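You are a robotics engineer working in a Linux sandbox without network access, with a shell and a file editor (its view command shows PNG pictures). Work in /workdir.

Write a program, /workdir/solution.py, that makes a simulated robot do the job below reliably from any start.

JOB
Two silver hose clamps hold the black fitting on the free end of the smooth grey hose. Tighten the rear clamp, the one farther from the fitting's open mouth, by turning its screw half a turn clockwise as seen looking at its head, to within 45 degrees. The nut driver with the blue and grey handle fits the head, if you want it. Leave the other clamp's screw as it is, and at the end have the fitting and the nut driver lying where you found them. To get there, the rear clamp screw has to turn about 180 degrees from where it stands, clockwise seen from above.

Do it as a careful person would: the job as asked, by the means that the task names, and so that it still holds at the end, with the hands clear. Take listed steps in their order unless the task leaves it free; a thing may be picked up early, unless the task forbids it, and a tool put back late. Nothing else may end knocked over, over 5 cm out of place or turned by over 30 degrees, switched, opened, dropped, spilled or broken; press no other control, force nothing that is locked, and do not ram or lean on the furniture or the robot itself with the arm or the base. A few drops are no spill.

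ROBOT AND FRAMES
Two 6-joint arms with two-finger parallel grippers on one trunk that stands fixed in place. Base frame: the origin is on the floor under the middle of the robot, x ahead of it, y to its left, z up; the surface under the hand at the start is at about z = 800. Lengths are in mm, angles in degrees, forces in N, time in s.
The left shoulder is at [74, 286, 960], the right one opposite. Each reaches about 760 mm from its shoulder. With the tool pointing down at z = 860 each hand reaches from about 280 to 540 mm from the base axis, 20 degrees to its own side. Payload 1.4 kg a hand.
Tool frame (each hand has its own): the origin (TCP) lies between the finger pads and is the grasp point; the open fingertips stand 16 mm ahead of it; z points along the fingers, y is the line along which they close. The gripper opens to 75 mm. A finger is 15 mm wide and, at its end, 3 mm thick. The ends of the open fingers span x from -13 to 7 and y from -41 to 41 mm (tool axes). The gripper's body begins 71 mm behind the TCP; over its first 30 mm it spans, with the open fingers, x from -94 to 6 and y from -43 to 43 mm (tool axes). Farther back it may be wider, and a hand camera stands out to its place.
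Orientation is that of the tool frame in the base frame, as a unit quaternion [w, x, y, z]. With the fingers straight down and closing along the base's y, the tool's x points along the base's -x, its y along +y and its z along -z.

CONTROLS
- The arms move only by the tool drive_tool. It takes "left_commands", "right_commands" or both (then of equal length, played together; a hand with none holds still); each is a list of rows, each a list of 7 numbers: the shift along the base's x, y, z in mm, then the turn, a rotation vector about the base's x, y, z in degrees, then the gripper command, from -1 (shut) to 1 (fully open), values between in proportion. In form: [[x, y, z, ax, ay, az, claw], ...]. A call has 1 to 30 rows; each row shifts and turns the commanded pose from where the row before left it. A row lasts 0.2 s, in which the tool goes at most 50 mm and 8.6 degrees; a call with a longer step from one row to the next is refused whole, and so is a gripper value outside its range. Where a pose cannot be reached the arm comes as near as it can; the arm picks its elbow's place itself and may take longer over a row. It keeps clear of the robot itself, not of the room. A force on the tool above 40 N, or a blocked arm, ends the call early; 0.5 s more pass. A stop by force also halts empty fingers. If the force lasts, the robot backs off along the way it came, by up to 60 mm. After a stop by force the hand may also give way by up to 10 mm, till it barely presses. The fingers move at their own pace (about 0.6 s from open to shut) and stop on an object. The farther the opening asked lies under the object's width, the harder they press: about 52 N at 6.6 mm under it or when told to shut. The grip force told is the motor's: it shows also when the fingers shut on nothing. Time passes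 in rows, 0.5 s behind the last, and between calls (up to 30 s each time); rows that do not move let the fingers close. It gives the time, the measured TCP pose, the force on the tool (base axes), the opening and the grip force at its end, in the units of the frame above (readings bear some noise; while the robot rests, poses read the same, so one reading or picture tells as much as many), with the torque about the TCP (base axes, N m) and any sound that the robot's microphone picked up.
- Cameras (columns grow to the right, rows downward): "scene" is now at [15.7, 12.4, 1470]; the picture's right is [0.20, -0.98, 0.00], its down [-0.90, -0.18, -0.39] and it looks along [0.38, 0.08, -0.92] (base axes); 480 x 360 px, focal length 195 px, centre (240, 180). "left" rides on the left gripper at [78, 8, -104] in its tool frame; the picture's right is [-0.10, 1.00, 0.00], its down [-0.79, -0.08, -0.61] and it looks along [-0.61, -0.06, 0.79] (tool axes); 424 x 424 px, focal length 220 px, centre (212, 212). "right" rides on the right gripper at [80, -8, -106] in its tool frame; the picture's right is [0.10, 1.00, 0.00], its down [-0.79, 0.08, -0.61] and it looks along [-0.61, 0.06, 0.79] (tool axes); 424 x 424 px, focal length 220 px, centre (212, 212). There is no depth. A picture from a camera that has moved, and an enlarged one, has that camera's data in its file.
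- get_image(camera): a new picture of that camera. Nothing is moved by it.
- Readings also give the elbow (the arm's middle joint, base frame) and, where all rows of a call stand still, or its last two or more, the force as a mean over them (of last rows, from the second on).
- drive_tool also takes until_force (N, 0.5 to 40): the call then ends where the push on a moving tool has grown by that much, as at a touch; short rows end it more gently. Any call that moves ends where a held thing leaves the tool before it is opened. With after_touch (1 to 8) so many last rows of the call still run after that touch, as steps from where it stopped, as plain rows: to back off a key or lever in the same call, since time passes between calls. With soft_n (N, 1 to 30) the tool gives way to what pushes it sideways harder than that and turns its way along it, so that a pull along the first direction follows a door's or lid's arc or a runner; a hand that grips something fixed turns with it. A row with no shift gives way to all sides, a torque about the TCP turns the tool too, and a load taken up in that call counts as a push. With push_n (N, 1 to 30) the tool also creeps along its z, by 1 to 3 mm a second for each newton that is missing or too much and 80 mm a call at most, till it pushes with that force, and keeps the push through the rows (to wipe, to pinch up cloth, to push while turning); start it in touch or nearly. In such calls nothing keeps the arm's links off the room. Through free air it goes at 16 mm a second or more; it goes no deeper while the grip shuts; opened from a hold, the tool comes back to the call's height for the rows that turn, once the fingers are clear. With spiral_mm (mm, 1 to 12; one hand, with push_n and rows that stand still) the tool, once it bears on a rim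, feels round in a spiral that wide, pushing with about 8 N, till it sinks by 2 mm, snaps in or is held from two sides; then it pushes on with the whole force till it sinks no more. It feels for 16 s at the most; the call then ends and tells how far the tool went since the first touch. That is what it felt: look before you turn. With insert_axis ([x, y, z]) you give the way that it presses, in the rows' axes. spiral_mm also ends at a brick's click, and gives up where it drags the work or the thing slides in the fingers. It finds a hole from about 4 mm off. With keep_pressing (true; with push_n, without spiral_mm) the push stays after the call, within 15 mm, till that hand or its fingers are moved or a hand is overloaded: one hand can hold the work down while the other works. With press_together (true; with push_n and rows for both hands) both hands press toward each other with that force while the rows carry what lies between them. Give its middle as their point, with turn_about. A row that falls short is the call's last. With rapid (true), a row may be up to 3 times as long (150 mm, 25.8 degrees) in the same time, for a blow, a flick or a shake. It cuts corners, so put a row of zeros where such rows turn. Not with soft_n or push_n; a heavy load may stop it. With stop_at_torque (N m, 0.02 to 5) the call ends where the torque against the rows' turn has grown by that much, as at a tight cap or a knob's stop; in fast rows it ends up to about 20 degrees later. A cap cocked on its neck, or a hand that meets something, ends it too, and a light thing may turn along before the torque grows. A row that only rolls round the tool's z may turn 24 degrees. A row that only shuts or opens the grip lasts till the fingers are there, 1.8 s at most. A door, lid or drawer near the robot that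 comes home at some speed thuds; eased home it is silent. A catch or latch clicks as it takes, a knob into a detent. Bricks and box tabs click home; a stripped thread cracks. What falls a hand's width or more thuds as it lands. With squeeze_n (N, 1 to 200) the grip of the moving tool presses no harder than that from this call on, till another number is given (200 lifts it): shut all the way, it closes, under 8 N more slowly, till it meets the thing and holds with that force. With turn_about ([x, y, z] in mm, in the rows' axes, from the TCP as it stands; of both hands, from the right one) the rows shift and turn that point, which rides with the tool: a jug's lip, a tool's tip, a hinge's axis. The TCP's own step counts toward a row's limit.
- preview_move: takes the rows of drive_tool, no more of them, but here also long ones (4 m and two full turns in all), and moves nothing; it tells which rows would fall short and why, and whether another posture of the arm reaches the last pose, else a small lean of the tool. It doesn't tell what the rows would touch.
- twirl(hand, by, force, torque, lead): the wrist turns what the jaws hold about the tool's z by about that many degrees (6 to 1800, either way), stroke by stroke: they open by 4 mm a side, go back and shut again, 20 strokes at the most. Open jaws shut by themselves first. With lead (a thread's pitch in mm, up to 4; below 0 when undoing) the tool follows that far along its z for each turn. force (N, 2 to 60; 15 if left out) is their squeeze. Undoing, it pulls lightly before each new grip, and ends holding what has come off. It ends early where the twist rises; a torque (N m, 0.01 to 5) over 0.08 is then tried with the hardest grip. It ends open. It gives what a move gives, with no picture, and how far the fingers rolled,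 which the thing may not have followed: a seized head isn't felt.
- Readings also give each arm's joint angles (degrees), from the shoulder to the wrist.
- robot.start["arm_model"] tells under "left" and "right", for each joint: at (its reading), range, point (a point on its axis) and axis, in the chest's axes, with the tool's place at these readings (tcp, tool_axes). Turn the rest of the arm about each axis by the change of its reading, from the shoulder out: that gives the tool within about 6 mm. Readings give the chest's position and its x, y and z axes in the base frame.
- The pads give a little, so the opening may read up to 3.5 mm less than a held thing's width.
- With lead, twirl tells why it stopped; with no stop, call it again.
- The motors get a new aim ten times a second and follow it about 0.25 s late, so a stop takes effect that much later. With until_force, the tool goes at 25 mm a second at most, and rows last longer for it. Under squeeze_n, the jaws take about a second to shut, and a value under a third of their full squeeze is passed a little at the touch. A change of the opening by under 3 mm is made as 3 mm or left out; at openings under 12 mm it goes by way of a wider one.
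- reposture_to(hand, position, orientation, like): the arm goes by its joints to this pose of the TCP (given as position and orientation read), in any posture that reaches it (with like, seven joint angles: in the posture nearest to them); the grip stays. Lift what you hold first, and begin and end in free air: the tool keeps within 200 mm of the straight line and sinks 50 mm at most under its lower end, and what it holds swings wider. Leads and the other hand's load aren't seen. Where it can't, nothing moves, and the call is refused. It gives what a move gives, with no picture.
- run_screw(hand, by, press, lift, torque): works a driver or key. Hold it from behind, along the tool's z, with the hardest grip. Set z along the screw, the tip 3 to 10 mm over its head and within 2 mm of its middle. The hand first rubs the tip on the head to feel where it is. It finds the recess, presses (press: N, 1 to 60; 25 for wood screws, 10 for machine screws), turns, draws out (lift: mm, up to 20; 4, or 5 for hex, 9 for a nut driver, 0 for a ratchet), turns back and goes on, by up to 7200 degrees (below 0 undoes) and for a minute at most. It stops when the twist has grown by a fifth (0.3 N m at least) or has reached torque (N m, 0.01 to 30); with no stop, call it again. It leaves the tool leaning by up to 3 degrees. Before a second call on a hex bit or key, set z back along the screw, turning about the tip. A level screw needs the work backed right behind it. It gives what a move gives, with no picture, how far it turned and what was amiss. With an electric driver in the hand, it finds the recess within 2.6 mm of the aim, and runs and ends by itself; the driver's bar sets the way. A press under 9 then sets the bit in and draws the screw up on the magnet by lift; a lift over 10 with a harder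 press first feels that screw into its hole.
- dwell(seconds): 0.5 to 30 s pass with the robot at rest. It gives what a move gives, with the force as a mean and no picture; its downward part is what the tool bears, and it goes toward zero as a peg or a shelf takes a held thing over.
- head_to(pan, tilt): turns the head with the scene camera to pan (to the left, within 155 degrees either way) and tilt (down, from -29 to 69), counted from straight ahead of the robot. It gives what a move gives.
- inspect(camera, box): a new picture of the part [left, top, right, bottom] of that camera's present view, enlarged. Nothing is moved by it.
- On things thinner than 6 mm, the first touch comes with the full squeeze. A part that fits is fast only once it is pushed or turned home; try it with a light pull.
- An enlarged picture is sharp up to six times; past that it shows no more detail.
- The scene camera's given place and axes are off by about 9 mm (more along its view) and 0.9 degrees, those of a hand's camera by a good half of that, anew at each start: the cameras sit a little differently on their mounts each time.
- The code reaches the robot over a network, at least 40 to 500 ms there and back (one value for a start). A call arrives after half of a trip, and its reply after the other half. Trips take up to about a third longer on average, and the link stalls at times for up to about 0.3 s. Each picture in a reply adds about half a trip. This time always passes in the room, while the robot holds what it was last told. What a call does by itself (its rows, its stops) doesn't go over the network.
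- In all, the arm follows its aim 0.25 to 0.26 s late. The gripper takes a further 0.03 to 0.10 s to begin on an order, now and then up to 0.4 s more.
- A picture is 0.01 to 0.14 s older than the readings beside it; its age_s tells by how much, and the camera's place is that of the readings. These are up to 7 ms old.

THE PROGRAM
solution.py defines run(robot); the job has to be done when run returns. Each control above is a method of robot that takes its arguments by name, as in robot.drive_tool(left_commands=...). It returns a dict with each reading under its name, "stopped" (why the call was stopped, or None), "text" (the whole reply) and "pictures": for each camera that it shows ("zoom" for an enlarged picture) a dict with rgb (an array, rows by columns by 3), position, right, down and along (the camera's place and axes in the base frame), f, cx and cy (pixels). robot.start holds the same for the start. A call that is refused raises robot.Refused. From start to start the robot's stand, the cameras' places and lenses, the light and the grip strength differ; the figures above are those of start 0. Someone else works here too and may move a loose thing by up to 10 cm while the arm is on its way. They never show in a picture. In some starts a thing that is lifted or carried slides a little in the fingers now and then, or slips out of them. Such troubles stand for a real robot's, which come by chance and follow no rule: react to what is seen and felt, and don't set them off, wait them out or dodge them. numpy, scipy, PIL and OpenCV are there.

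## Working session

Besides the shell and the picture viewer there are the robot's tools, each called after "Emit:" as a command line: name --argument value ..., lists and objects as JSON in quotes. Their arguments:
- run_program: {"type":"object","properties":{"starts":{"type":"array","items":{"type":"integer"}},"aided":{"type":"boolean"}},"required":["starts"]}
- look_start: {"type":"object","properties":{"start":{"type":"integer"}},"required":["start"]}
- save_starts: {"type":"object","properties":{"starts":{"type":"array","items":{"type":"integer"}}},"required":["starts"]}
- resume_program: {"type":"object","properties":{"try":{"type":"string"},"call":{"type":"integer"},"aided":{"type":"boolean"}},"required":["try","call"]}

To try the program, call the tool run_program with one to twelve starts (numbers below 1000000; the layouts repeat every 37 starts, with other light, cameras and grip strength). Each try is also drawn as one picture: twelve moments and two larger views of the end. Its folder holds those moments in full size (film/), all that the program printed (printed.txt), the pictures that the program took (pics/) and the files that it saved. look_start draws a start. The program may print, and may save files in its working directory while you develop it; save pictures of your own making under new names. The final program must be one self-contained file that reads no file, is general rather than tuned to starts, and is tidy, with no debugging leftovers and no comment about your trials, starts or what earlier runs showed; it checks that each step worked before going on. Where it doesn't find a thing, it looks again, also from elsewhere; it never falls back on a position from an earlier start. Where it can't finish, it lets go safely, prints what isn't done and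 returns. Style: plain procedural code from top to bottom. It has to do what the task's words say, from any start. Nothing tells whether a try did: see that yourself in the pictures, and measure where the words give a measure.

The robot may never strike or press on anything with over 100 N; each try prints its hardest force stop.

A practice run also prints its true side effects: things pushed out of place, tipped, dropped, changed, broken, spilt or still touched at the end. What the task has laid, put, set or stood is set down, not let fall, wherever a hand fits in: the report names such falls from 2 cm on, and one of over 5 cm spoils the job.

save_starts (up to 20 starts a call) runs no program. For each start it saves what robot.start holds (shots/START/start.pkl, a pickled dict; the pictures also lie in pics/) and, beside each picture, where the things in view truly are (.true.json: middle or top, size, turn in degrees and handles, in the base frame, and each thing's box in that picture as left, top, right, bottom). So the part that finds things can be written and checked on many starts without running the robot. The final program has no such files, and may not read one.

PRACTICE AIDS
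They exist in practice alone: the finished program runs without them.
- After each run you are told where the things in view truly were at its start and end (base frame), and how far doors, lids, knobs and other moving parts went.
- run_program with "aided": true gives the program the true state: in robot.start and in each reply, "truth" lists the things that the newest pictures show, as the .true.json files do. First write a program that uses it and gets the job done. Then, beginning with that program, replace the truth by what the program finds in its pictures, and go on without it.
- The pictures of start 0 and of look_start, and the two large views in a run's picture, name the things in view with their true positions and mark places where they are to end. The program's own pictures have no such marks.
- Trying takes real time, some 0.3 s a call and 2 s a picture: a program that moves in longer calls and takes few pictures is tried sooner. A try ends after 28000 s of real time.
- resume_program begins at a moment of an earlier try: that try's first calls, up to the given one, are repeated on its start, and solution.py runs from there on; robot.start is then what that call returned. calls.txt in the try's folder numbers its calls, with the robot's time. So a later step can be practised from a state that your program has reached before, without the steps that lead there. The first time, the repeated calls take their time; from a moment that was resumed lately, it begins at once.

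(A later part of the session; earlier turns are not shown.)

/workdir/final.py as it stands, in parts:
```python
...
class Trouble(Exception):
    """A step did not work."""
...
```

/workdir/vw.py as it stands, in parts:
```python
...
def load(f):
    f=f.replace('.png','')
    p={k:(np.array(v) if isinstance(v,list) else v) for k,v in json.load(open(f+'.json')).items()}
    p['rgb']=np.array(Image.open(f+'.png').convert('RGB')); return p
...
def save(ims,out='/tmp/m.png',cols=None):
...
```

View /workdir/runs/017_start23/film.png

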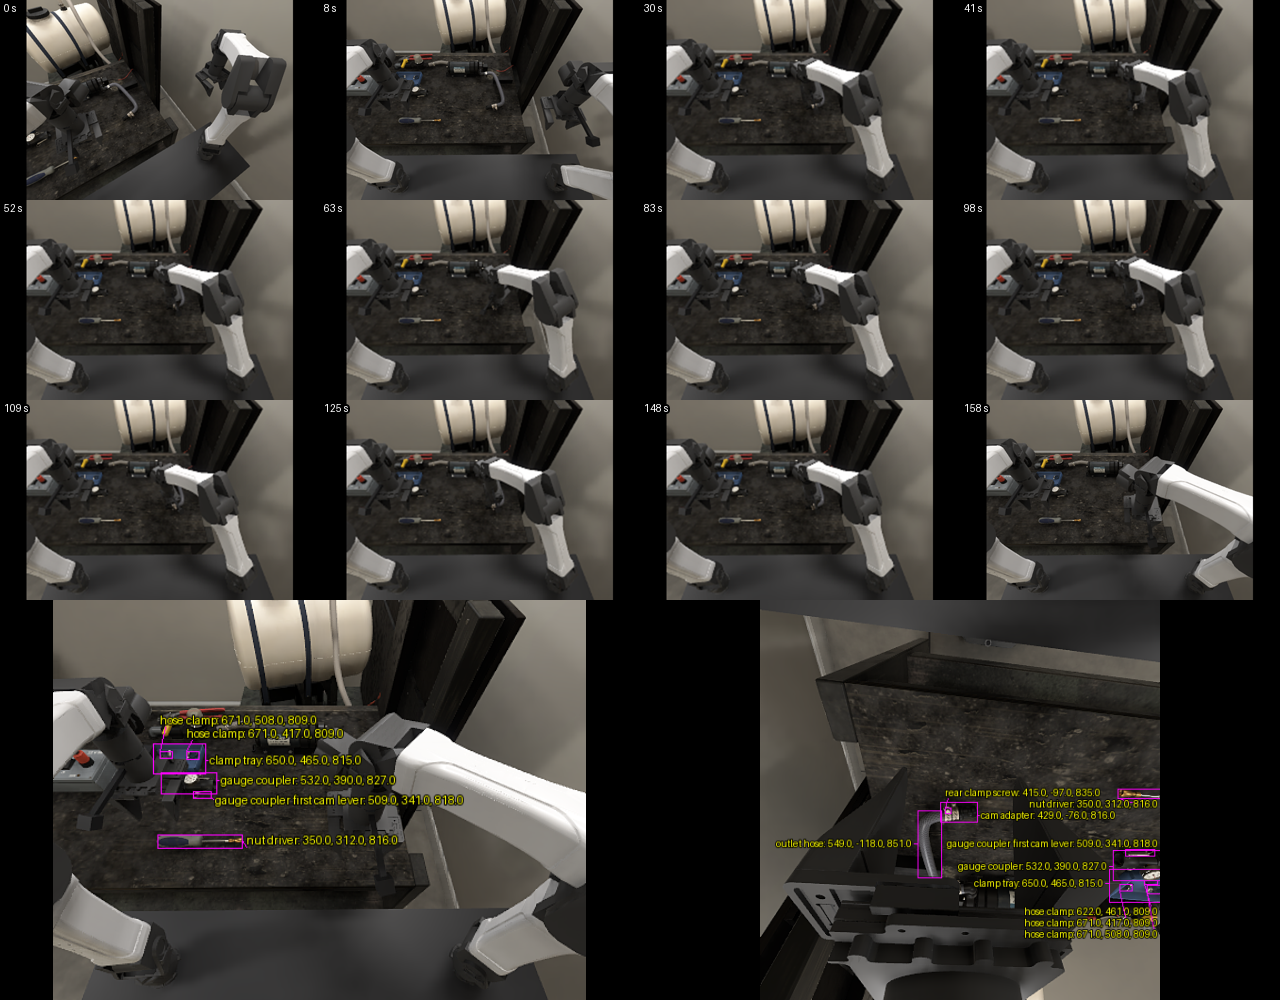

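Emit:
run_program --starts '[26,27,29,30,31,32,33,34,35,36,777,90210]'

```text
start 26: the program ran to its end; ended at 125 s after 119 calls; force stops 0; side effects: none; picture: runs/018_start26/film.png
truly, at the start (base frame, mm): rear clamp screw middle [415.0, -102.0, 835.0], turned to 0.0 degrees (shut 0.0, open 1980.0); cam adapter middle [428.0, -81.0, 816.0], turned -175.0 degrees; outlet hose middle [549.0, -120.0, 851.0]; nut driver middle [350.0, 312.0, 816.0], turned 90.0 degrees; timber offcut middle [640.0, -164.0, 818.0], turned 90.0 degrees; gauge coupler first cam lever middle [509.0, 341.0, 818.0], turned to 0.0 degrees (shut 0.0, open 125.0); gauge coupler middle [532.0, 390.0, 827.0], turned -177.0 degrees; test valve lever middle [516.0, 415.0, 845.0], turned to 0.0 degrees (shut 0.0, open 90.0); pump wire middle [741.0, -182.0, 824.0]
truly, at the end (base frame, mm): rear clamp screw middle [415.0, -96.0, 835.0], turned to 177.1 degrees (shut 0.0, open 1980.0); nut driver middle [350.0, 312.0, 816.0], turned 90.0 degrees; gauge coupler first cam lever middle [509.0, 341.0, 818.0], turned to 0.0 degrees (shut 0.0, open 125.0); test valve lever middle [516.0, 415.0, 845.0], turned to 0.0 degrees (shut 0.0, open 90.0); front clamp screw middle [420.0, -87.0, 808.0], turned to 0.0 degrees (shut 0.0, open 720.0); cam adapter middle [429.0, -76.0, 816.0], turned -176.0 degrees; gauge coupler middle [532.0, 390.0, 827.0], turned -177.0 degrees; outlet hose middle [549.0, -118.0, 851.0]; hose clamp middle [622.0, 460.0, 809.0], turned -170.0 degrees; clamp tray middle [650.0, 465.0, 815.0], turned 90.0 degrees; hose clamp middle [671.0, 417.0, 809.0], turned 100.0 degrees; hose clamp middle [671.0, 507.0, 809.0], turned -70.0 degrees
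truly, parts that move: rear clamp screw turns from 0 (shut) to 1980 (open) degrees: 0 at the start, 0 to 177.1 on the way, 177.1 at the end; gauge coupler first cam lever turns from 0 (shut) to 125 (open) degrees: 0 at the start, 0 to 0 on the way, 0 at the end; test valve lever turns from 0 (shut) to 90 (open) degrees: 0 at the start, 0 to 0 on the way, 0 at the end; front clamp screw turns from 0 (shut) to 720 (open) degrees: 0 at the start, 0 to 0 on the way, 0 at the end; pump outlet clamp screw turns from 0 (shut) to 720 (open) degrees: 630 at the start, 630 to 630 on the way, 630 at the end
The rear clamp screw is turned by 176 degrees.

start 27: the program ran to its end; ended at 155 s after 117 calls; force stops 0; side effects: none; picture: runs/018_start27/film.png
truly, at the start (base frame, mm): rear clamp screw middle [365.0, -102.0, 835.0], turned to 0.0 degrees (shut 0.0, open 1980.0); front clamp screw middle [369.0, -93.0, 808.0], turned to 0.0 degrees (shut 0.0, open 720.0); cam adapter middle [378.0, -81.0, 816.0], turned -175.0 degrees; outlet hose middle [499.0, -120.0, 851.0]; nut driver middle [300.0, 312.0, 816.0], turned 90.0 degrees; gauge coupler first cam lever middle [459.0, 341.0, 818.0], turned to 0.0 degrees (shut 0.0, open 125.0); timber offcut middle [590.0, -164.0, 818.0], turned 90.0 degrees; gauge coupler second cam lever middle [510.0, 343.0, 818.0], turned to 0.0 degrees (shut 0.0, open 125.0); gauge coupler middle [482.0, 390.0, 827.0], turned -177.0 degrees
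truly, at the end (base frame, mm): rear clamp screw middle [365.0, -101.0, 835.0], turned to 175.6 degrees (shut 0.0, open 1980.0); nut driver middle [300.0, 312.0, 816.0], turned 90.0 degrees; gauge coupler first cam lever middle [459.0, 341.0, 818.0], turned to 0.0 degrees (shut 0.0, open 125.0); cam adapter middle [378.0, -80.0, 816.0], turned -175.0 degrees; front clamp screw middle [369.0, -91.0, 808.0], turned to 0.0 degrees (shut 0.0, open 720.0); gauge coupler middle [482.0, 390.0, 827.0], turned -177.0 degrees; gauge coupler second cam lever middle [510.0, 343.0, 818.0], turned to 0.0 degrees (shut 0.0, open 125.0); outlet hose middle [499.0, -119.0, 851.0]; hose clamp middle [572.0, 460.0, 809.0], turned -170.0 degrees; clamp tray middle [600.0, 465.0, 815.0], turned 90.0 degrees; hose clamp middle [621.0, 417.0, 809.0], turned 100.0 degrees; hose clamp middle [621.0, 507.0, 809.0], turned -70.0 degrees; timber offcut middle [590.0, -164.0, 818.0], turned 90.0 degrees; battery plug middle [535.0, 687.0, 893.0], turned 90.0 degrees; strainer bowl middle [728.0, 405.0, 875.0], turned 90.0 degrees; supply valve lever middle [705.0, 495.0, 864.0], turned to 0.0 degrees (shut 0.0, open 90.0)
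truly, parts that move: rear clamp screw turns from 0 (shut) to 1980 (open) degrees: 0 at the start, 0 to 175.6 on the way, 175.6 at the end; front clamp screw turns from 0 (shut) to 720 (open) degrees: 0 at the start, 0 to 0 on the way, 0 at the end; gauge coupler first cam lever turns from 0 (shut) to 125 (open) degrees: 0 at the start, 0 to 0 on the way, 0 at the end; gauge coupler second cam lever turns from 0 (shut) to 125 (open) degrees: 0 at the start, 0 to 0 on the way, 0 at the end; supply valve lever turns from 0 (shut) to 90 (open) degrees: 0 at the start, 0 to 0 on the way, 0 at the end; pump outlet clamp screw turns from 0 (shut) to 720 (open) degrees: 630 at the start, 630 to 630 on the way, 630 at the end
The rear clamp screw is turned by 176 degrees.

start 29: the program ran to its end; ended at 136 s after 110 calls; force stops 0; side effects: none; picture: runs/018_start29/film.png
truly, at the start (base frame, mm): rear clamp screw middle [415.0, -102.0, 835.0], turned to 0.0 degrees (shut 0.0, open 1980.0); front clamp screw middle [419.0, -93.0, 808.0], turned to 0.0 degrees (shut 0.0, open 720.0); cam adapter middle [428.0, -81.0, 816.0], turned -174.0 degrees; outlet hose middle [549.0, -120.0, 851.0]; nut driver middle [350.0, 312.0, 816.0], turned 90.0 degrees; timber offcut middle [640.0, -164.0, 818.0], turned 90.0 degrees; gauge coupler first cam lever middle [509.0, 341.0, 818.0], turned to 0.0 degrees (shut 0.0, open 125.0); gauge coupler middle [532.0, 390.0, 827.0], turned -177.0 degrees; test valve lever middle [516.0, 415.0, 845.0], turned to 0.0 degrees (shut 0.0, open 90.0)
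truly, at the end (base frame, mm): rear clamp screw middle [415.0, -100.0, 835.0], turned to 175.8 degrees (shut 0.0, open 1980.0); nut driver middle [350.0, 312.0, 816.0], turned 90.0 degrees; gauge coupler first cam lever middle [509.0, 341.0, 818.0], turned to 0.0 degrees (shut 0.0, open 125.0); test valve lever middle [516.0, 415.0, 845.0], turned to 0.0 degrees (shut 0.0, open 90.0); front clamp screw middle [419.0, -91.0, 808.0], turned to 0.0 degrees (shut 0.0, open 720.0); cam adapter middle [428.0, -80.0, 816.0], turned -175.0 degrees; gauge coupler middle [532.0, 390.0, 827.0], turned -177.0 degrees; outlet hose middle [549.0, -119.0, 851.0]; hose clamp middle [622.0, 461.0, 809.0], turned -170.0 degrees; clamp tray middle [650.0, 465.0, 815.0], turned 90.0 degrees; hose clamp middle [671.0, 417.0, 809.0], turned 100.0 degrees; hose clamp middle [671.0, 508.0, 809.0], turned -70.0 degrees
truly, parts that move: rear clamp screw turns from 0 (shut) to 1980 (open) degrees: 0 at the start, 0 to 175.8 on the way, 175.8 at the end; front clamp screw turns from 0 (shut) to 720 (open) degrees: 0 at the start, 0 to 0 on the way, 0 at the end; gauge coupler first cam lever turns from 0 (shut) to 125 (open) degrees: 0 at the start, 0 to 0 on the way, 0 at the end; test valve lever turns from 0 (shut) to 90 (open) degrees: 0 at the start, 0 to 0 on the way, 0 at the end; pump outlet clamp screw turns from 0 (shut) to 720 (open) degrees: 630 at the start, 630 to 630 on the way, 630 at the end
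The rear clamp screw is turned by 176 degrees.

start 30: the program ran to its end; ended at 140 s after 112 calls; force stops 0; side effects: none; picture: runs/018_start30/film.png
truly, at the start (base frame, mm): rear clamp screw middle [415.0, -152.0, 835.0], turned to 0.0 degrees (shut 0.0, open 1980.0); front clamp screw middle [419.0, -143.0, 808.0], turned to 0.0 degrees (shut 0.0, open 720.0); cam adapter middle [428.0, -131.0, 816.0], turned -174.0 degrees; outlet hose middle [549.0, -170.0, 851.0]; nut driver middle [350.0, 262.0, 816.0], turned 90.0 degrees; gauge coupler first cam lever middle [509.0, 291.0, 818.0], turned to 0.0 degrees (shut 0.0, open 125.0); timber offcut middle [640.0, -214.0, 818.0], turned 90.0 degrees; gauge coupler middle [532.0, 340.0, 827.0], turned -177.0 degrees; test valve lever middle [516.0, 365.0, 845.0], turned to 0.0 degrees (shut 0.0, open 90.0)
truly, at the end (base frame, mm): rear clamp screw middle [415.0, -151.0, 835.0], turned to 177.1 degrees (shut 0.0, open 1980.0); nut driver middle [350.0, 262.0, 816.0], turned 90.0 degrees; test valve lever middle [516.0, 365.0, 845.0], turned to 0.0 degrees (shut 0.0, open 90.0); gauge coupler first cam lever middle [509.0, 291.0, 818.0], turned to 0.0 degrees (shut 0.0, open 125.0); front clamp screw middle [419.0, -141.0, 808.0], turned to 0.0 degrees (shut 0.0, open 720.0); cam adapter middle [428.0, -130.0, 816.0], turned -175.0 degrees; gauge coupler middle [532.0, 340.0, 827.0], turned -177.0 degrees; outlet hose middle [549.0, -169.0, 851.0]; hose clamp middle [622.0, 411.0, 809.0], turned -170.0 degrees; clamp tray middle [650.0, 415.0, 815.0], turned 90.0 degrees; hose clamp middle [671.0, 367.0, 809.0], turned 100.0 degrees; hose clamp middle [671.0, 458.0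, 809.0], turned -70.0 degrees; battery plug middle [585.0, 638.0, 893.0], turned 90.0 degrees; timber offcut middle [640.0, -214.0, 818.0], turned 90.0 degrees
truly, parts that move: rear clamp screw turns from 0 (shut) to 1980 (open) degrees: 0 at the start, 0 to 177.1 on the way, 177.1 at the end; front clamp screw turns from 0 (shut) to 720 (open) degrees: 0 at the start, 0 to 0 on the way, 0 at the end; gauge coupler first cam lever turns from 0 (shut) to 125 (open) degrees: 0 at the start, 0 to 0 on the way, 0 at the end; test valve lever turns from 0 (shut) to 90 (open) degrees: 0 at the start, 0 to 0 on the way, 0 at the end; pump outlet clamp screw turns from 0 (shut) to 720 (open) degrees: 630 at the start, 630 to 630 on the way, 630 at the end
The rear clamp screw is turned by 177 degrees.

start 31: the program ran to its end; ended at 154 s after 121 calls; force stops 0; side effects: none; picture: runs/018_start31/film.png
truly, at the start (base frame, mm): rear clamp screw middle [415.0, -102.0, 835.0], turned to 0.0 degrees (shut 0.0, open 1980.0); front clamp screw middle [419.0, -93.0, 808.0], turned to 0.0 degrees (shut 0.0, open 720.0); cam adapter middle [428.0, -81.0, 816.0], turned -174.0 degrees; outlet hose middle [549.0, -120.0, 851.0]; nut driver middle [350.0, 312.0, 816.0], turned 90.0 degrees; timber offcut middle [640.0, -164.0, 818.0], turned 90.0 degrees; gauge coupler first cam lever middle [509.0, 341.0, 818.0], turned to 0.0 degrees (shut 0.0, open 125.0); gauge coupler middle [532.0, 390.0, 827.0], turned -177.0 degrees
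truly, at the end (base frame, mm): rear clamp screw middle [416.0, -96.0, 835.0], turned to 176.1 degrees (shut 0.0, open 1980.0); nut driver middle [350.0, 312.0, 816.0], turned 90.0 degrees; gauge coupler first cam lever middle [509.0, 341.0, 818.0], turned to 0.0 degrees (shut 0.0, open 125.0); front clamp screw middle [420.0, -87.0, 808.0], turned to 0.0 degrees (shut 0.0, open 720.0); cam adapter middle [429.0, -75.0, 816.0], turned -177.0 degrees; gauge coupler middle [532.0, 390.0, 827.0], turned -177.0 degrees; outlet hose middle [549.0, -118.0, 851.0]; hose clamp middle [622.0, 461.0, 809.0], turned -170.0 degrees; clamp tray middle [650.0, 465.0, 815.0], turned 90.0 degrees; hose clamp middle [671.0, 417.0, 809.0], turned 100.0 degrees; timber offcut middle [640.0, -164.0, 818.0], turned 90.0 degrees
truly, parts that move: rear clamp screw turns from 0 (shut) to 1980 (open) degrees: 0 at the start, 0 to 176.1 on the way, 176.1 at the end; front clamp screw turns from 0 (shut) to 720 (open) degrees: 0 at the start, 0 to 0 on the way, 0 at the end; gauge coupler first cam lever turns from 0 (shut) to 125 (open) degrees: 0 at the start, 0 to 0 on the way, 0 at the end; pump outlet clamp screw turns from 0 (shut) to 720 (open) degrees: 630 at the start, 630 to 630 on the way, 630 at the end
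The rear clamp screw is turned by 176 degrees.

start 32: the program ran to its end; ended at 115 s after 110 calls; force stops 0; side effects: none; picture: runs/018_start32/film.png
truly, at the start (base frame, mm): rear clamp screw middle [415.0, -152.0, 835.0], turned to 0.0 degrees (shut 0.0, open 1980.0); cam adapter middle [428.0, -131.0, 816.0], turned -175.0 degrees; front clamp screw middle [419.0, -143.0, 808.0], turned to 0.0 degrees (shut 0.0, open 720.0); outlet hose middle [549.0, -170.0, 851.0]; nut driver middle [350.0, 262.0, 816.0], turned 90.0 degrees; gauge coupler first cam lever middle [509.0, 291.0, 818.0], turned to 0.0 degrees (shut 0.0, open 125.0); timber offcut middle [640.0, -214.0, 818.0], turned 90.0 degrees; gauge coupler middle [532.0, 340.0, 827.0], turned -177.0 degrees; test valve lever middle [516.0, 365.0, 845.0], turned to 0.0 degrees (shut 0.0, open 90.0)
truly, at the end (base frame, mm): rear clamp screw middle [415.0, -152.0, 835.0], turned to 176.0 degrees (shut 0.0, open 1980.0); nut driver middle [350.0, 262.0, 816.0], turned 90.0 degrees; test valve lever middle [516.0, 365.0, 845.0], turned to 0.0 degrees (shut 0.0, open 90.0); gauge coupler first cam lever middle [509.0, 291.0, 818.0], turned to 0.0 degrees (shut 0.0, open 125.0); front clamp screw middle [419.0, -142.0, 808.0], turned to 0.0 degrees (shut 0.0, open 720.0); cam adapter middle [428.0, -131.0, 816.0], turned -175.0 degrees; gauge coupler middle [532.0, 340.0, 827.0], turned -177.0 degrees; dust cap middle [525.0, 501.0, 818.0], turned -10.0 degrees; dust cap first cam lever middle [549.0, 489.0, 818.0], turned to -0.0 degrees (shut 0.0, open 125.0); outlet hose middle [549.0, -170.0, 851.0]; hose clamp middle [622.0, 410.0, 809.0], turned -170.0 degrees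; clamp tray middle [650.0, 415.0, 815.0], turned 90.0 degrees; hose clamp middle [671.0, 367.0, 809.0], turned 100.0 degrees; worn rubber gasket middle [605.0, 550.0, 802.0], turned 90.0 degrees; hose clamp middle [671.0, 457.0, 809.0], turned -70.0 degrees; battery plug middle [585.0, 637.0, 893.0], turned 90.0 degrees
truly, parts that move: rear clamp screw turns from 0 (shut) to 1980 (open) degrees: 0 at the start, 0 to 176 on the way, 176 at the end; front clamp screw turns from 0 (shut) to 720 (open) degrees: 0 at the start, 0 to 0 on the way, 0 at the end; gauge coupler first cam lever turns from 0 (shut) to 125 (open) degrees: 0 at the start, 0 to 0 on the way, 0 at the end; test valve lever turns from 0 (shut) to 90 (open) degrees: 0 at the start, 0 to 0 on the way, 0 at the end; dust cap first cam lever turns from 0 (shut) to 125 (open) degrees: -0 at the start, -0 to -0 on the way, -0 at the end; pump outlet clamp screw turns from 0 (shut) to 720 (open) degrees: 630 at the start, 630 to 630 on the way, 630 at the end
The rear clamp screw is turned by 176 degrees.

start 33: the program ran to its end; ended at 161 s after 152 calls; force stops 0; side effects: none; picture: runs/018_start33/film.png
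truly, at the start (base frame, mm): rear clamp screw middle [415.0, -102.0, 835.0], turned to 0.0 degrees (shut 0.0, open 1980.0); cam adapter middle [428.0, -81.0, 816.0], turned -174.0 degrees; nut driver middle [350.0, 312.0, 816.0], turned 90.0 degrees; outlet hose middle [549.0, -120.0, 851.0]; gauge coupler first cam lever middle [509.0, 341.0, 818.0], turned to 0.0 degrees (shut 0.0, open 125.0); gauge coupler middle [532.0, 390.0, 827.0], turned -177.0 degrees; test valve lever middle [516.0, 415.0, 845.0], turned to 0.0 degrees (shut 0.0, open 90.0)
truly, at the end (base frame, mm): rear clamp screw middle [415.0, -99.0, 835.0], turned to 176.4 degrees (shut 0.0, open 1980.0); nut driver middle [350.0, 312.0, 816.0], turned 90.0 degrees; gauge coupler first cam lever middle [509.0, 341.0, 818.0], turned to 0.0 degrees (shut 0.0, open 125.0); test valve lever middle [516.0, 415.0, 845.0], turned to 0.0 degrees (shut 0.0, open 90.0); front clamp screw middle [420.0, -90.0, 808.0], turned to 0.0 degrees (shut 0.0, open 720.0); cam adapter middle [429.0, -78.0, 816.0], turned -176.0 degrees; gauge coupler middle [532.0, 390.0, 827.0], turned -177.0 degrees; outlet hose middle [549.0, -119.0, 851.0]; clamp tray middle [650.0, 465.0, 815.0], turned 90.0 degrees; hose clamp middle [671.0, 417.0, 809.0], turned 100.0 degrees; hose clamp middle [671.0, 508.0, 809.0], turned -70.0 degrees
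truly, parts that move: rear clamp screw turns from 0 (shut) to 1980 (open) degrees: 0 at the start, 0 to 176.4 on the way, 176.4 at the end; gauge coupler first cam lever turns from 0 (shut) to 125 (open) degrees: 0 at the start, 0 to 0 on the way, 0 at the end; test valve lever turns from 0 (shut) to 90 (open) degrees: 0 at the start, 0 to 0 on the way, 0 at the end; front clamp screw turns from 0 (shut) to 720 (open) degrees: 0 at the start, 0 to 0 on the way, 0 at the end; pump outlet clamp screw turns from 0 (shut) to 720 (open) degrees: 630 at the start, 630 to 630 on the way, 630 at the end
The rear clamp screw is turned by 176 degrees.

start 34: the program ran to its end; ended at 130 s after 110 calls; force stops 0; side effects: none; picture: runs/018_start34/film.png
truly, at the start (base frame, mm): rear clamp screw middle [415.0, -152.0, 835.0], turned to 0.0 degrees (shut 0.0, open 1980.0); front clamp screw middle [419.0, -143.0, 808.0], turned to 0.0 degrees (shut 0.0, open 720.0); cam adapter middle [428.0, -131.0, 816.0], turned -174.0 degrees; outlet hose middle [549.0, -170.0, 851.0]; nut driver middle [350.0, 262.0, 816.0], turned 90.0 degrees; gauge coupler first cam lever middle [509.0, 291.0, 818.0], turned to 0.0 degrees (shut 0.0, open 125.0); timber offcut middle [640.0, -214.0, 818.0], turned 90.0 degrees; gauge coupler middle [532.0, 340.0, 827.0], turned -177.0 degrees; test valve lever middle [516.0, 365.0, 845.0], turned to 0.0 degrees (shut 0.0, open 90.0)
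truly, at the end (base frame, mm): rear clamp screw middle [415.0, -147.0, 835.0], turned to 176.5 degrees (shut 0.0, open 1980.0); nut driver middle [350.0, 262.0, 816.0], turned 90.0 degrees; test valve lever middle [516.0, 365.0, 845.0], turned to 0.0 degrees (shut 0.0, open 90.0); gauge coupler first cam lever middle [509.0, 291.0, 818.0], turned to 0.0 degrees (shut 0.0, open 125.0); front clamp screw middle [420.0, -138.0, 808.0], turned to 0.0 degrees (shut 0.0, open 720.0); cam adapter middle [429.0, -127.0, 816.0], turned -176.0 degrees; gauge coupler middle [532.0, 340.0, 827.0], turned -177.0 degrees; outlet hose middle [549.0, -168.0, 851.0]; hose clamp middle [622.0, 411.0, 809.0], turned -170.0 degrees; clamp tray middle [650.0, 415.0, 815.0], turned 90.0 degrees; hose clamp middle [671.0, 367.0, 809.0], turned 100.0 degrees; hose clamp middle [671.0, 458.0, 809.0], turned -70.0 degrees; battery plug middle [585.0, 638.0, 893.0], turned 90.0 degrees
truly, parts that move: rear clamp screw turns from 0 (shut) to 1980 (open) degrees: 0 at the start, 0 to 176.5 on the way, 176.5 at the end; front clamp screw turns from 0 (shut) to 720 (open) degrees: 0 at the start, 0 to 0 on the way, 0 at the end; gauge coupler first cam lever turns from 0 (shut) to 125 (open) degrees: 0 at the start, 0 to 0 on the way, 0 at the end; test valve lever turns from 0 (shut) to 90 (open) degrees: 0 at the start, 0 to 0 on the way, 0 at the end; pump outlet clamp screw turns from 0 (shut) to 720 (open) degrees: 630 at the start, 630 to 630 on the way, 630 at the end
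The rear clamp screw is turned by 177 degrees.

start 35: the program ran to its end; ended at 121 s after 119 calls; force stops 0; side effects: none; picture: runs/018_start35/film.png
truly, at the start (base frame, mm): rear clamp screw middle [415.0, -102.0, 835.0], turned to 0.0 degrees (shut 0.0, open 1980.0); front clamp screw middle [419.0, -93.0, 808.0], turned to 0.0 degrees (shut 0.0, open 720.0); cam adapter middle [428.0, -81.0, 816.0], turned -174.0 degrees; outlet hose middle [549.0, -120.0, 851.0]; nut driver middle [350.0, 312.0, 816.0], turned 90.0 degrees; gauge coupler first cam lever middle [509.0, 341.0, 818.0], turned to 0.0 degrees (shut 0.0, open 125.0); gauge coupler middle [532.0, 390.0, 827.0], turned -177.0 degrees; timber offcut middle [640.0, -164.0, 818.0], turned 90.0 degrees; test valve lever middle [516.0, 415.0, 845.0], turned to 0.0 degrees (shut 0.0, open 90.0)
truly, at the end (base frame, mm): rear clamp screw middle [415.0, -97.0, 835.0], turned to 176.4 degrees (shut 0.0, open 1980.0); nut driver middle [350.0, 312.0, 816.0], turned 90.0 degrees; gauge coupler first cam lever middle [509.0, 341.0, 818.0], turned to 0.0 degrees (shut 0.0, open 125.0); test valve lever middle [516.0, 415.0, 845.0], turned to 0.0 degrees (shut 0.0, open 90.0); front clamp screw middle [420.0, -88.0, 808.0], turned to 0.0 degrees (shut 0.0, open 720.0); cam adapter middle [429.0, -77.0, 816.0], turned -176.0 degrees; gauge coupler middle [532.0, 390.0, 827.0], turned -177.0 degrees; outlet hose middle [549.0, -118.0, 851.0]; hose clamp middle [622.0, 461.0, 809.0], turned -170.0 degrees; clamp tray middle [650.0, 465.0, 815.0], turned 90.0 degrees; hose clamp middle [671.0, 417.0, 809.0], turned 100.0 degrees; hose clamp middle [671.0, 508.0, 809.0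], turned -70.0 degrees
truly, parts that move: rear clamp screw turns from 0 (shut) to 1980 (open) degrees: 0 at the start, 0 to 176.4 on the way, 176.4 at the end; front clamp screw turns from 0 (shut) to 720 (open) degrees: 0 at the start, 0 to 0 on the way, 0 at the end; gauge coupler first cam lever turns from 0 (shut) to 125 (open) degrees: 0 at the start, 0 to 0 on the way, 0 at the end; test valve lever turns from 0 (shut) to 90 (open) degrees: 0 at the start, 0 to 0 on the way, 0 at the end; pump outlet clamp screw turns from 0 (shut) to 720 (open) degrees: 630 at the start, 630 to 630 on the way, 630 at the end
The rear clamp screw is turned by 176 degrees.

start 36: the program ran to its end; ended at 137 s after 116 calls; force stops 0; side effects: none; picture: runs/018_start36/film.png
truly, at the start (base frame, mm): rear clamp screw middle [415.0, -102.0, 835.0], turned to 0.0 degrees (shut 0.0, open 1980.0); front clamp screw middle [419.0, -93.0, 808.0], turned to 0.0 degrees (shut 0.0, open 720.0); cam adapter middle [428.0, -81.0, 816.0], turned -175.0 degrees; outlet hose middle [549.0, -120.0, 851.0]; nut driver middle [350.0, 312.0, 816.0], turned 90.0 degrees; gauge coupler first cam lever middle [509.0, 341.0, 818.0], turned to 0.0 degrees (shut 0.0, open 125.0); timber offcut middle [640.0, -164.0, 818.0], turned 90.0 degrees; gauge coupler middle [532.0, 390.0, 827.0], turned -177.0 degrees; test valve lever middle [516.0, 415.0, 845.0], turned to 0.0 degrees (shut 0.0, open 90.0); pump wire middle [741.0, -182.0, 824.0]
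truly, at the end (base frame, mm): rear clamp screw middle [414.0, -103.0, 835.0], turned to 176.1 degrees (shut 0.0, open 1980.0); nut driver middle [350.0, 312.0, 816.0], turned 90.0 degrees; gauge coupler first cam lever middle [509.0, 341.0, 818.0], turned to 0.0 degrees (shut 0.0, open 125.0); test valve lever middle [516.0, 415.0, 845.0], turned to 0.0 degrees (shut 0.0, open 90.0); front clamp screw middle [419.0, -93.0, 808.0], turned to 0.0 degrees (shut 0.0, open 720.0); cam adapter middle [427.0, -81.0, 816.0], turned -174.0 degrees; gauge coupler middle [532.0, 390.0, 827.0], turned -177.0 degrees; outlet hose middle [549.0, -120.0, 851.0]; hose clamp middle [622.0, 460.0, 809.0], turned -170.0 degrees; clamp tray middle [650.0, 465.0, 815.0], turned 90.0 degrees; hose clamp middle [671.0, 417.0, 809.0], turned 100.0 degrees; hose clamp middle [671.0, 507.0, 809.0], turned -70.0 degrees
truly, parts that move: rear clamp screw turns from 0 (shut) to 1980 (open) degrees: 0 at the start, 0 to 176.1 on the way, 176.1 at the end; front clamp screw turns from 0 (shut) to 720 (open) degrees: 0 at the start, 0 to 0 on the way, 0 at the end; gauge coupler first cam lever turns from 0 (shut) to 125 (open) degrees: 0 at the start, 0 to 0 on the way, 0 at the end; test valve lever turns from 0 (shut) to 90 (open) degrees: 0 at the start, 0 to 0 on the way, 0 at the end; pump outlet clamp screw turns from 0 (shut) to 720 (open) degrees: 630 at the start, 630 to 630 on the way, 630 at the end
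The rear clamp screw is turned by 176 degrees.

start 777: the program ran to its end; ended at 139 s after 102 calls; force stops 0; side effects: none; picture: runs/018_start777/film.png
truly, at the start (base frame, mm): rear clamp screw middle [465.0, -152.0, 835.0], turned to 0.0 degrees (shut 0.0, open 1980.0); front clamp screw middle [469.0, -143.0, 808.0], turned to 0.0 degrees (shut 0.0, open 720.0); cam adapter middle [478.0, -131.0, 816.0], turned -174.0 degrees; outlet hose middle [599.0, -170.0, 851.0]; nut driver middle [400.0, 262.0, 816.0], turned 90.0 degrees; timber offcut middle [690.0, -214.0, 818.0], turned 90.0 degrees; gauge coupler first cam lever middle [559.0, 291.0, 818.0], turned to 0.0 degrees (shut 0.0, open 125.0)
truly, at the end (base frame, mm): rear clamp screw middle [465.0, -150.0, 835.0], turned to 175.1 degrees (shut 0.0, open 1980.0); nut driver middle [400.0, 262.0, 816.0], turned 90.0 degrees; test valve lever middle [566.0, 365.0, 845.0], turned to 0.0 degrees (shut 0.0, open 90.0); front clamp screw middle [469.0, -140.0, 808.0], turned to 0.0 degrees (shut 0.0, open 720.0); gauge coupler first cam lever middle [559.0, 291.0, 818.0], turned to 0.0 degrees (shut 0.0, open 125.0); cam adapter middle [478.0, -129.0, 816.0], turned -175.0 degrees; gauge coupler middle [582.0, 340.0, 827.0], turned -177.0 degrees; dust cap first cam lever middle [598.0, 489.0, 818.0], turned to -0.0 degrees (shut 0.0, open 125.0); outlet hose middle [599.0, -169.0, 851.0]; hose clamp middle [672.0, 411.0, 809.0], turned -170.0 degrees; clamp tray middle [700.0, 415.0, 815.0], turned 90.0 degrees
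truly, parts that move: rear clamp screw turns from 0 (shut) to 1980 (open) degrees: 0 at the start, 0 to 175.1 on the way, 175.1 at the end; front clamp screw turns from 0 (shut) to 720 (open) degrees: 0 at the start, 0 to 0 on the way, 0 at the end; gauge coupler first cam lever turns from 0 (shut) to 125 (open) degrees: 0 at the start, 0 to 0 on the way, 0 at the end; test valve lever turns from 0 (shut) to 90 (open) degrees: 0 at the start, 0 to 0 on the way, 0 at the end; dust cap first cam lever turns from 0 (shut) to 125 (open) degrees: -0 at the start, -0 to -0 on the way, -0 at the end; pump outlet clamp screw turns from 0 (shut) to 720 (open) degrees: 630 at the start, 630 to 630 on the way, 630 at the end
The rear clamp screw is turned by 175 degrees.

start 90210: the program ran to its end; ended at 132 s after 124 calls; force stops 0; side effects: none; picture: runs/018_start90210/film.png
truly, at the start (base frame, mm): rear clamp screw middle [465.0, -152.0, 835.0], turned to 0.0 degrees (shut 0.0, open 1980.0); front clamp screw middle [469.0, -143.0, 808.0], turned to 0.0 degrees (shut 0.0, open 720.0); cam adapter middle [478.0, -131.0, 816.0], turned -175.0 degrees; outlet hose middle [599.0, -170.0, 851.0]; nut driver middle [400.0, 262.0, 816.0], turned 90.0 degrees; timber offcut middle [690.0, -214.0, 818.0], turned 90.0 degrees
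truly, at the end (base frame, mm): rear clamp screw middle [465.0, -149.0, 835.0], turned to 176.4 degrees (shut 0.0, open 1980.0); nut driver middle [400.0, 262.0, 816.0], turned 90.0 degrees; test valve lever middle [566.0, 365.0, 845.0], turned to 0.0 degrees (shut 0.0, open 90.0); gauge coupler first cam lever middle [559.0, 291.0, 818.0], turned to 0.0 degrees (shut 0.0, open 125.0); front clamp screw middle [470.0, -139.0, 808.0], turned to 0.0 degrees (shut 0.0, open 720.0); cam adapter middle [479.0, -128.0, 816.0], turned -176.0 degrees; gauge coupler middle [582.0, 340.0, 827.0], turned -177.0 degrees; dust cap first cam lever middle [599.0, 489.0, 818.0], turned to -0.0 degrees (shut 0.0, open 125.0); outlet hose middle [599.0, -169.0, 851.0]; clamp tray middle [700.0, 415.0, 815.0], turned 90.0 degrees; hose clamp middle [721.0, 367.0, 809.0], turned 100.0 degrees
truly, parts that move: rear clamp screw turns from 0 (shut) to 1980 (open) degrees: 0 at the start, 0 to 176.4 on the way, 176.4 at the end; front clamp screw turns from 0 (shut) to 720 (open) degrees: 0 at the start, 0 to 0 on the way, 0 at the end; test valve lever turns from 0 (shut) to 90 (open) degrees: 0 at the start, 0 to 0 on the way, 0 at the end; dust cap first cam lever turns from 0 (shut) to 125 (open) degrees: -0 at the start, -0 to -0 on the way, -0 at the end; pump outlet clamp screw turns from 0 (shut) to 720 (open) degrees: 630 at the start, 630 to 630 on the way, 630 at the end; gauge coupler first cam lever turns from 0 (shut) to 125 (open) degrees: 0 at the start, 0 to 0 on the way, 0 at the end
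The rear clamp screw is turned by 176 degrees.
```

```bash
cd /workdir && cut -c1-170 runs/018_start33/calls.txt | sed -n 1,160p | awk '{print}' | cut -c1-150 | head -160
```

```text
1 2.8 s drive_tool
2 3.6 s drive_tool
3 5.8 s drive_tool
4 7.1 s head_to
5 7.2 s get_image
6 7.4 s inspect
7 9.4 s inspect
8 13.7 s drive_tool
9 15.9 s drive_tool
10 16.1 s inspect
11 16.9 s inspect
12 19.7 s drive_tool
13 20.5 s drive_tool
14 20.6 s inspect
15 22.1 s drive_tool
16 22.9 s drive_tool
17 23.1 s inspect
18 24.8 s drive_tool
19 25.6 s drive_tool
20 25.7 s inspect
21 28.0 s drive_tool
22 29.1 s drive_tool
23 29.9 s drive_tool
24 30.0 s inspect
25 32.6 s drive_tool
26 32.7 s inspect
27 34.8 s drive_tool
28 34.9 s inspect
29 36.9 s drive_tool
30 38.0 s drive_tool
31 38.1 s inspect
32 39.5 s drive_tool
33 39.6 s inspect
34 41.1 s drive_tool
35 41.2 s inspect
36 42.8 s drive_tool
37 42.9 s inspect
38 44.3 s drive_tool
39 44.4 s inspect
40 45.5 s drive_tool
41 45.6 s inspect
42 46.8 s drive_tool
43 46.9 s inspect
44 48.0 s drive_tool
45 49.4 s drive_tool
46 50.5 s drive_tool
47 51.8 s drive_tool
48 52.0 s inspect
49 53.9 s drive_tool
50 54.8 s drive_tool
51 54.9 s inspect
52 56.8 s drive_tool
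53 57.8 s drive_tool
54 58.6 s drive_tool
55 59.6 s drive_tool
56 59.7 s inspect
57 61.0 s drive_tool
58 61.1 s inspect
59 62.7 s drive_tool
60 62.8 s inspect
61 64.3 s drive_tool
62 64.4 s inspect
63 65.5 s drive_tool
64 65.7 s inspect
65 67.0 s drive_tool
66 67.1 s inspect
67 68.4 s drive_tool
68 71.7 s drive_tool
69 73.1 s drive_tool
70 74.5 s drive_tool
71 75.8 s drive_tool
72 78.2 s drive_tool
73 79.2 s drive_tool
74 80.0 s drive_tool
75 80.2 s inspect
76 81.7 s drive_tool
77 81.8 s inspect
78 83.0 s drive_tool
79 83.2 s inspect
80 84.7 s drive_tool
81 84.8 s inspect
82 86.4 s drive_tool
83 86.5 s inspect
84 87.8 s drive_tool
85 88.0 s inspect
86 89.1 s drive_tool
87 89.2 s inspect
88 90.6 s drive_tool
89 94.4 s drive_tool
90 95.7 s drive_tool
91 97.1 s drive_tool
92 98.2 s drive_tool
93 100.6 s drive_tool
94 101.6 s drive_tool
95 102.4 s drive_tool
96 102.5 s inspect
97 104.1 s drive_tool
98 104.9 s drive_tool
99 105.8 s drive_tool
100 106.6 s drive_tool
101 106.7 s inspect
102 108.2 s drive_tool
103 108.3 s inspect
104 109.8 s drive_tool
105 110.0 s inspect
106 111.1 s drive_tool
107 111.2 s inspect
108 112.6 s drive_tool
109 112.7 s inspect
110 114.0 s drive_tool
111 114.1 s inspect
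112 115.5 s drive_tool
113 119.5 s drive_tool
114 121.7 s drive_tool
115 123.1 s drive_tool
116 124.1 s drive_tool
117 126.5 s drive_tool
118 127.6 s drive_tool
119 128.5 s drive_tool
120 129.3 s drive_tool
121 130.1 s drive_tool
122 130.3 s inspect
123 131.8 s drive_tool
124 132.6 s drive_tool
125 133.4 s drive_tool
126 134.3 s drive_tool
127 135.1 s drive_tool
128 135.9 s drive_tool
129 136.2 s inspect
130 137.8 s drive_tool
131 137.9 s inspect
132 139.4 s drive_tool
133 139.5 s inspect
134 140.9 s drive_tool
135 141.0 s inspect
136 142.3 s drive_tool
137 142.4 s inspect
138 143.7 s drive_tool
139 145.2 s drive_tool
140 146.9 s drive_tool
141 148.3 s drive_tool
142 149.4 s drive_tool
143 150.2 s drive_tool
144 151.2 s drive_tool
145 152.0 s drive_tool
146 152.2 s inspect
147 154.2 s drive_tool
148 155.2 s drive_tool
149 155.3 s inspect
150 156.5 s drive_tool
151 158.5 s drive_tool
152 161.0 s drive_tool
```

```bash
cd /workdir && ls runs/018_start33/pics | grep zoom | grep png | head -30; python3 - <<'E'
from PIL import Image
import glob,json
fs=sorted(glob.glob('runs/018_start33/pics/*zoom*.png'))
print(len(fs))
sel=fs[10:18]
W=Image.new('RGB',(4*400,2*400))
for i,f in enumerate(sel):
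    im=Image.open(f).convert('RGB').resize((400,400))
    W.paste(im,((i%4)*400,(i//4)*400))
    j=json.load(open(f.replace('.png','.json')))
    print(f,{k:v for k,v in j.items() if k in('position',)})
W.save('/tmp/m.png')
E
```

```text
007_zoom.png
008_zoom.png
012_zoom.png
013_zoom.png
017_zoom.png
020_zoom.png
024_zoom.png
029_zoom.png
031_zoom.png
033_zoom.png
037_zoom.png
039_zoom.png
042_zoom.png
044_zoom.png
046_zoom.png
048_zoom.png
051_zoom.png
057_zoom.png
060_zoom.png
066_zoom.png
068_zoom.png
071_zoom.png
073_zoom.png
075_zoom.png
077_zoom.png
089_zoom.png
091_zoom.png
093_zoom.png
095_zoom.png
098_zoom.png
47
runs/018_start33/pics/037_zoom.png {'position': [315.2, -95.7, 959.6]}
runs/018_start33/pics/039_zoom.png {'position': [316.6, -94.6, 958.2]}
runs/018_start33/pics/042_zoom.png {'position': [318.0, -93.4, 952.2]}
runs/018_start33/pics/044_zoom.png {'position': [321.1, -93.1, 948.0]}
runs/018_start33/pics/046_zoom.png {'position': [321.6, -93.1, 944.5]}
runs/018_start33/pics/048_zoom.png {'position': [319.6, -96.1, 941.5]}
runs/018_start33/pics/051_zoom.png {'position': [320.7, -97.8, 941.9]}
runs/018_start33/pics/057_zoom.png {'position': [316.7, -91.7, 965.0]}
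```

View /tmp/m.png

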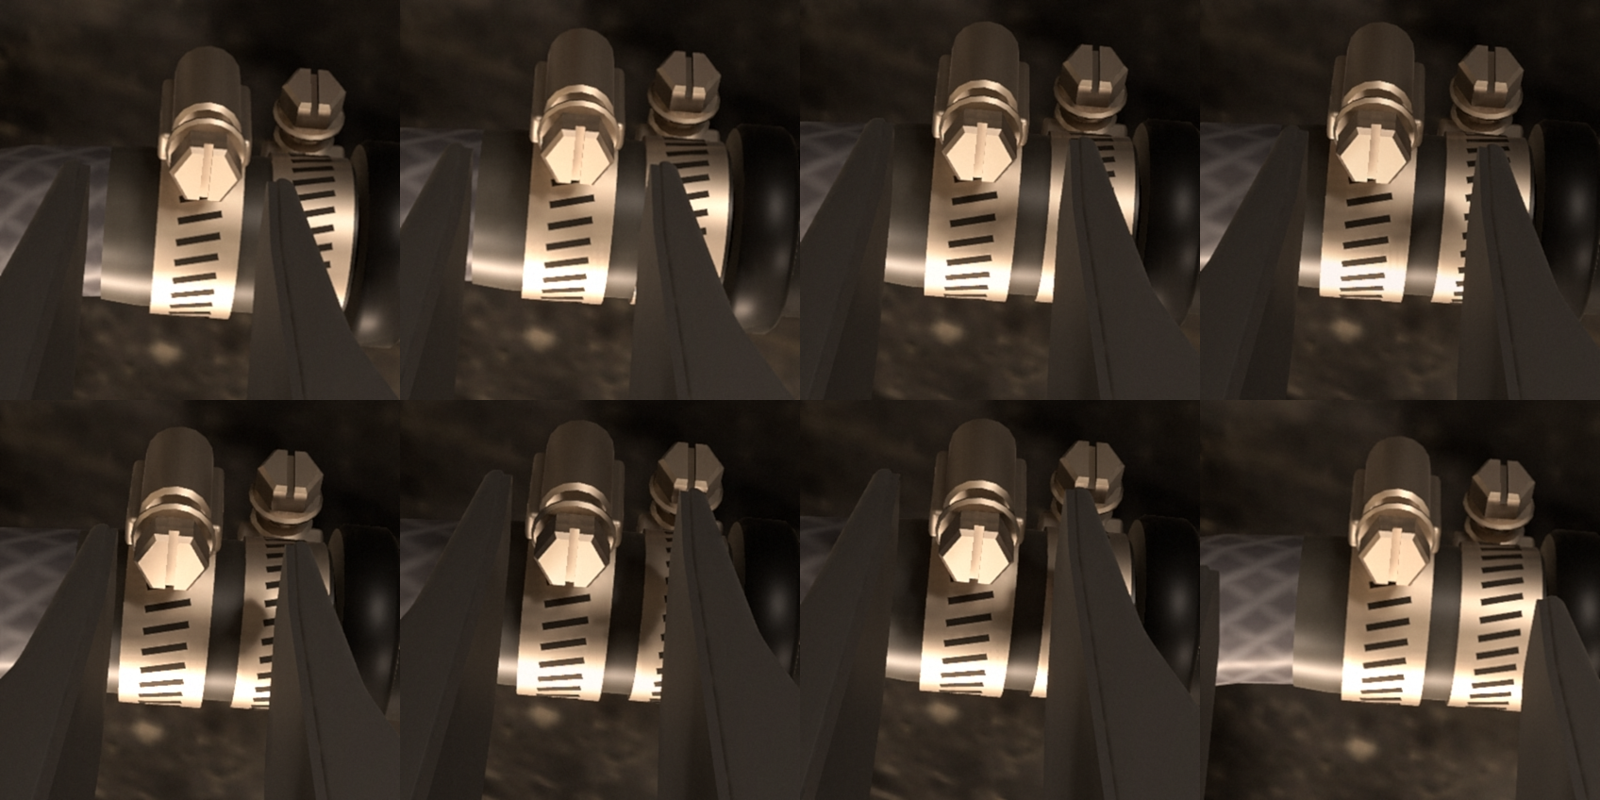

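```bash
cd /workdir && cp final.py solution.py && cat >> solution.py <<'E'


_search, _stroke = search, stroke
_count = {'strokes': 0}


def search(robot, state, camera, centre, spans):
    found = _search(robot, state, camera, centre, spans)
    print('search', camera, np.round(centre), None if not found else np.round(found[1]))
    return None if camera == 'scene' else found


def stroke(robot, state):
    _stroke(robot, state)
    _count['strokes'] += 1
    print('stroke', _count['strokes'], 'turned before', round(state['turned']), 'rolled', round(state['rolled']))
    if _count['strokes'] == 2:
        raise Trouble('forced')
E
```

```text
(no output)
```

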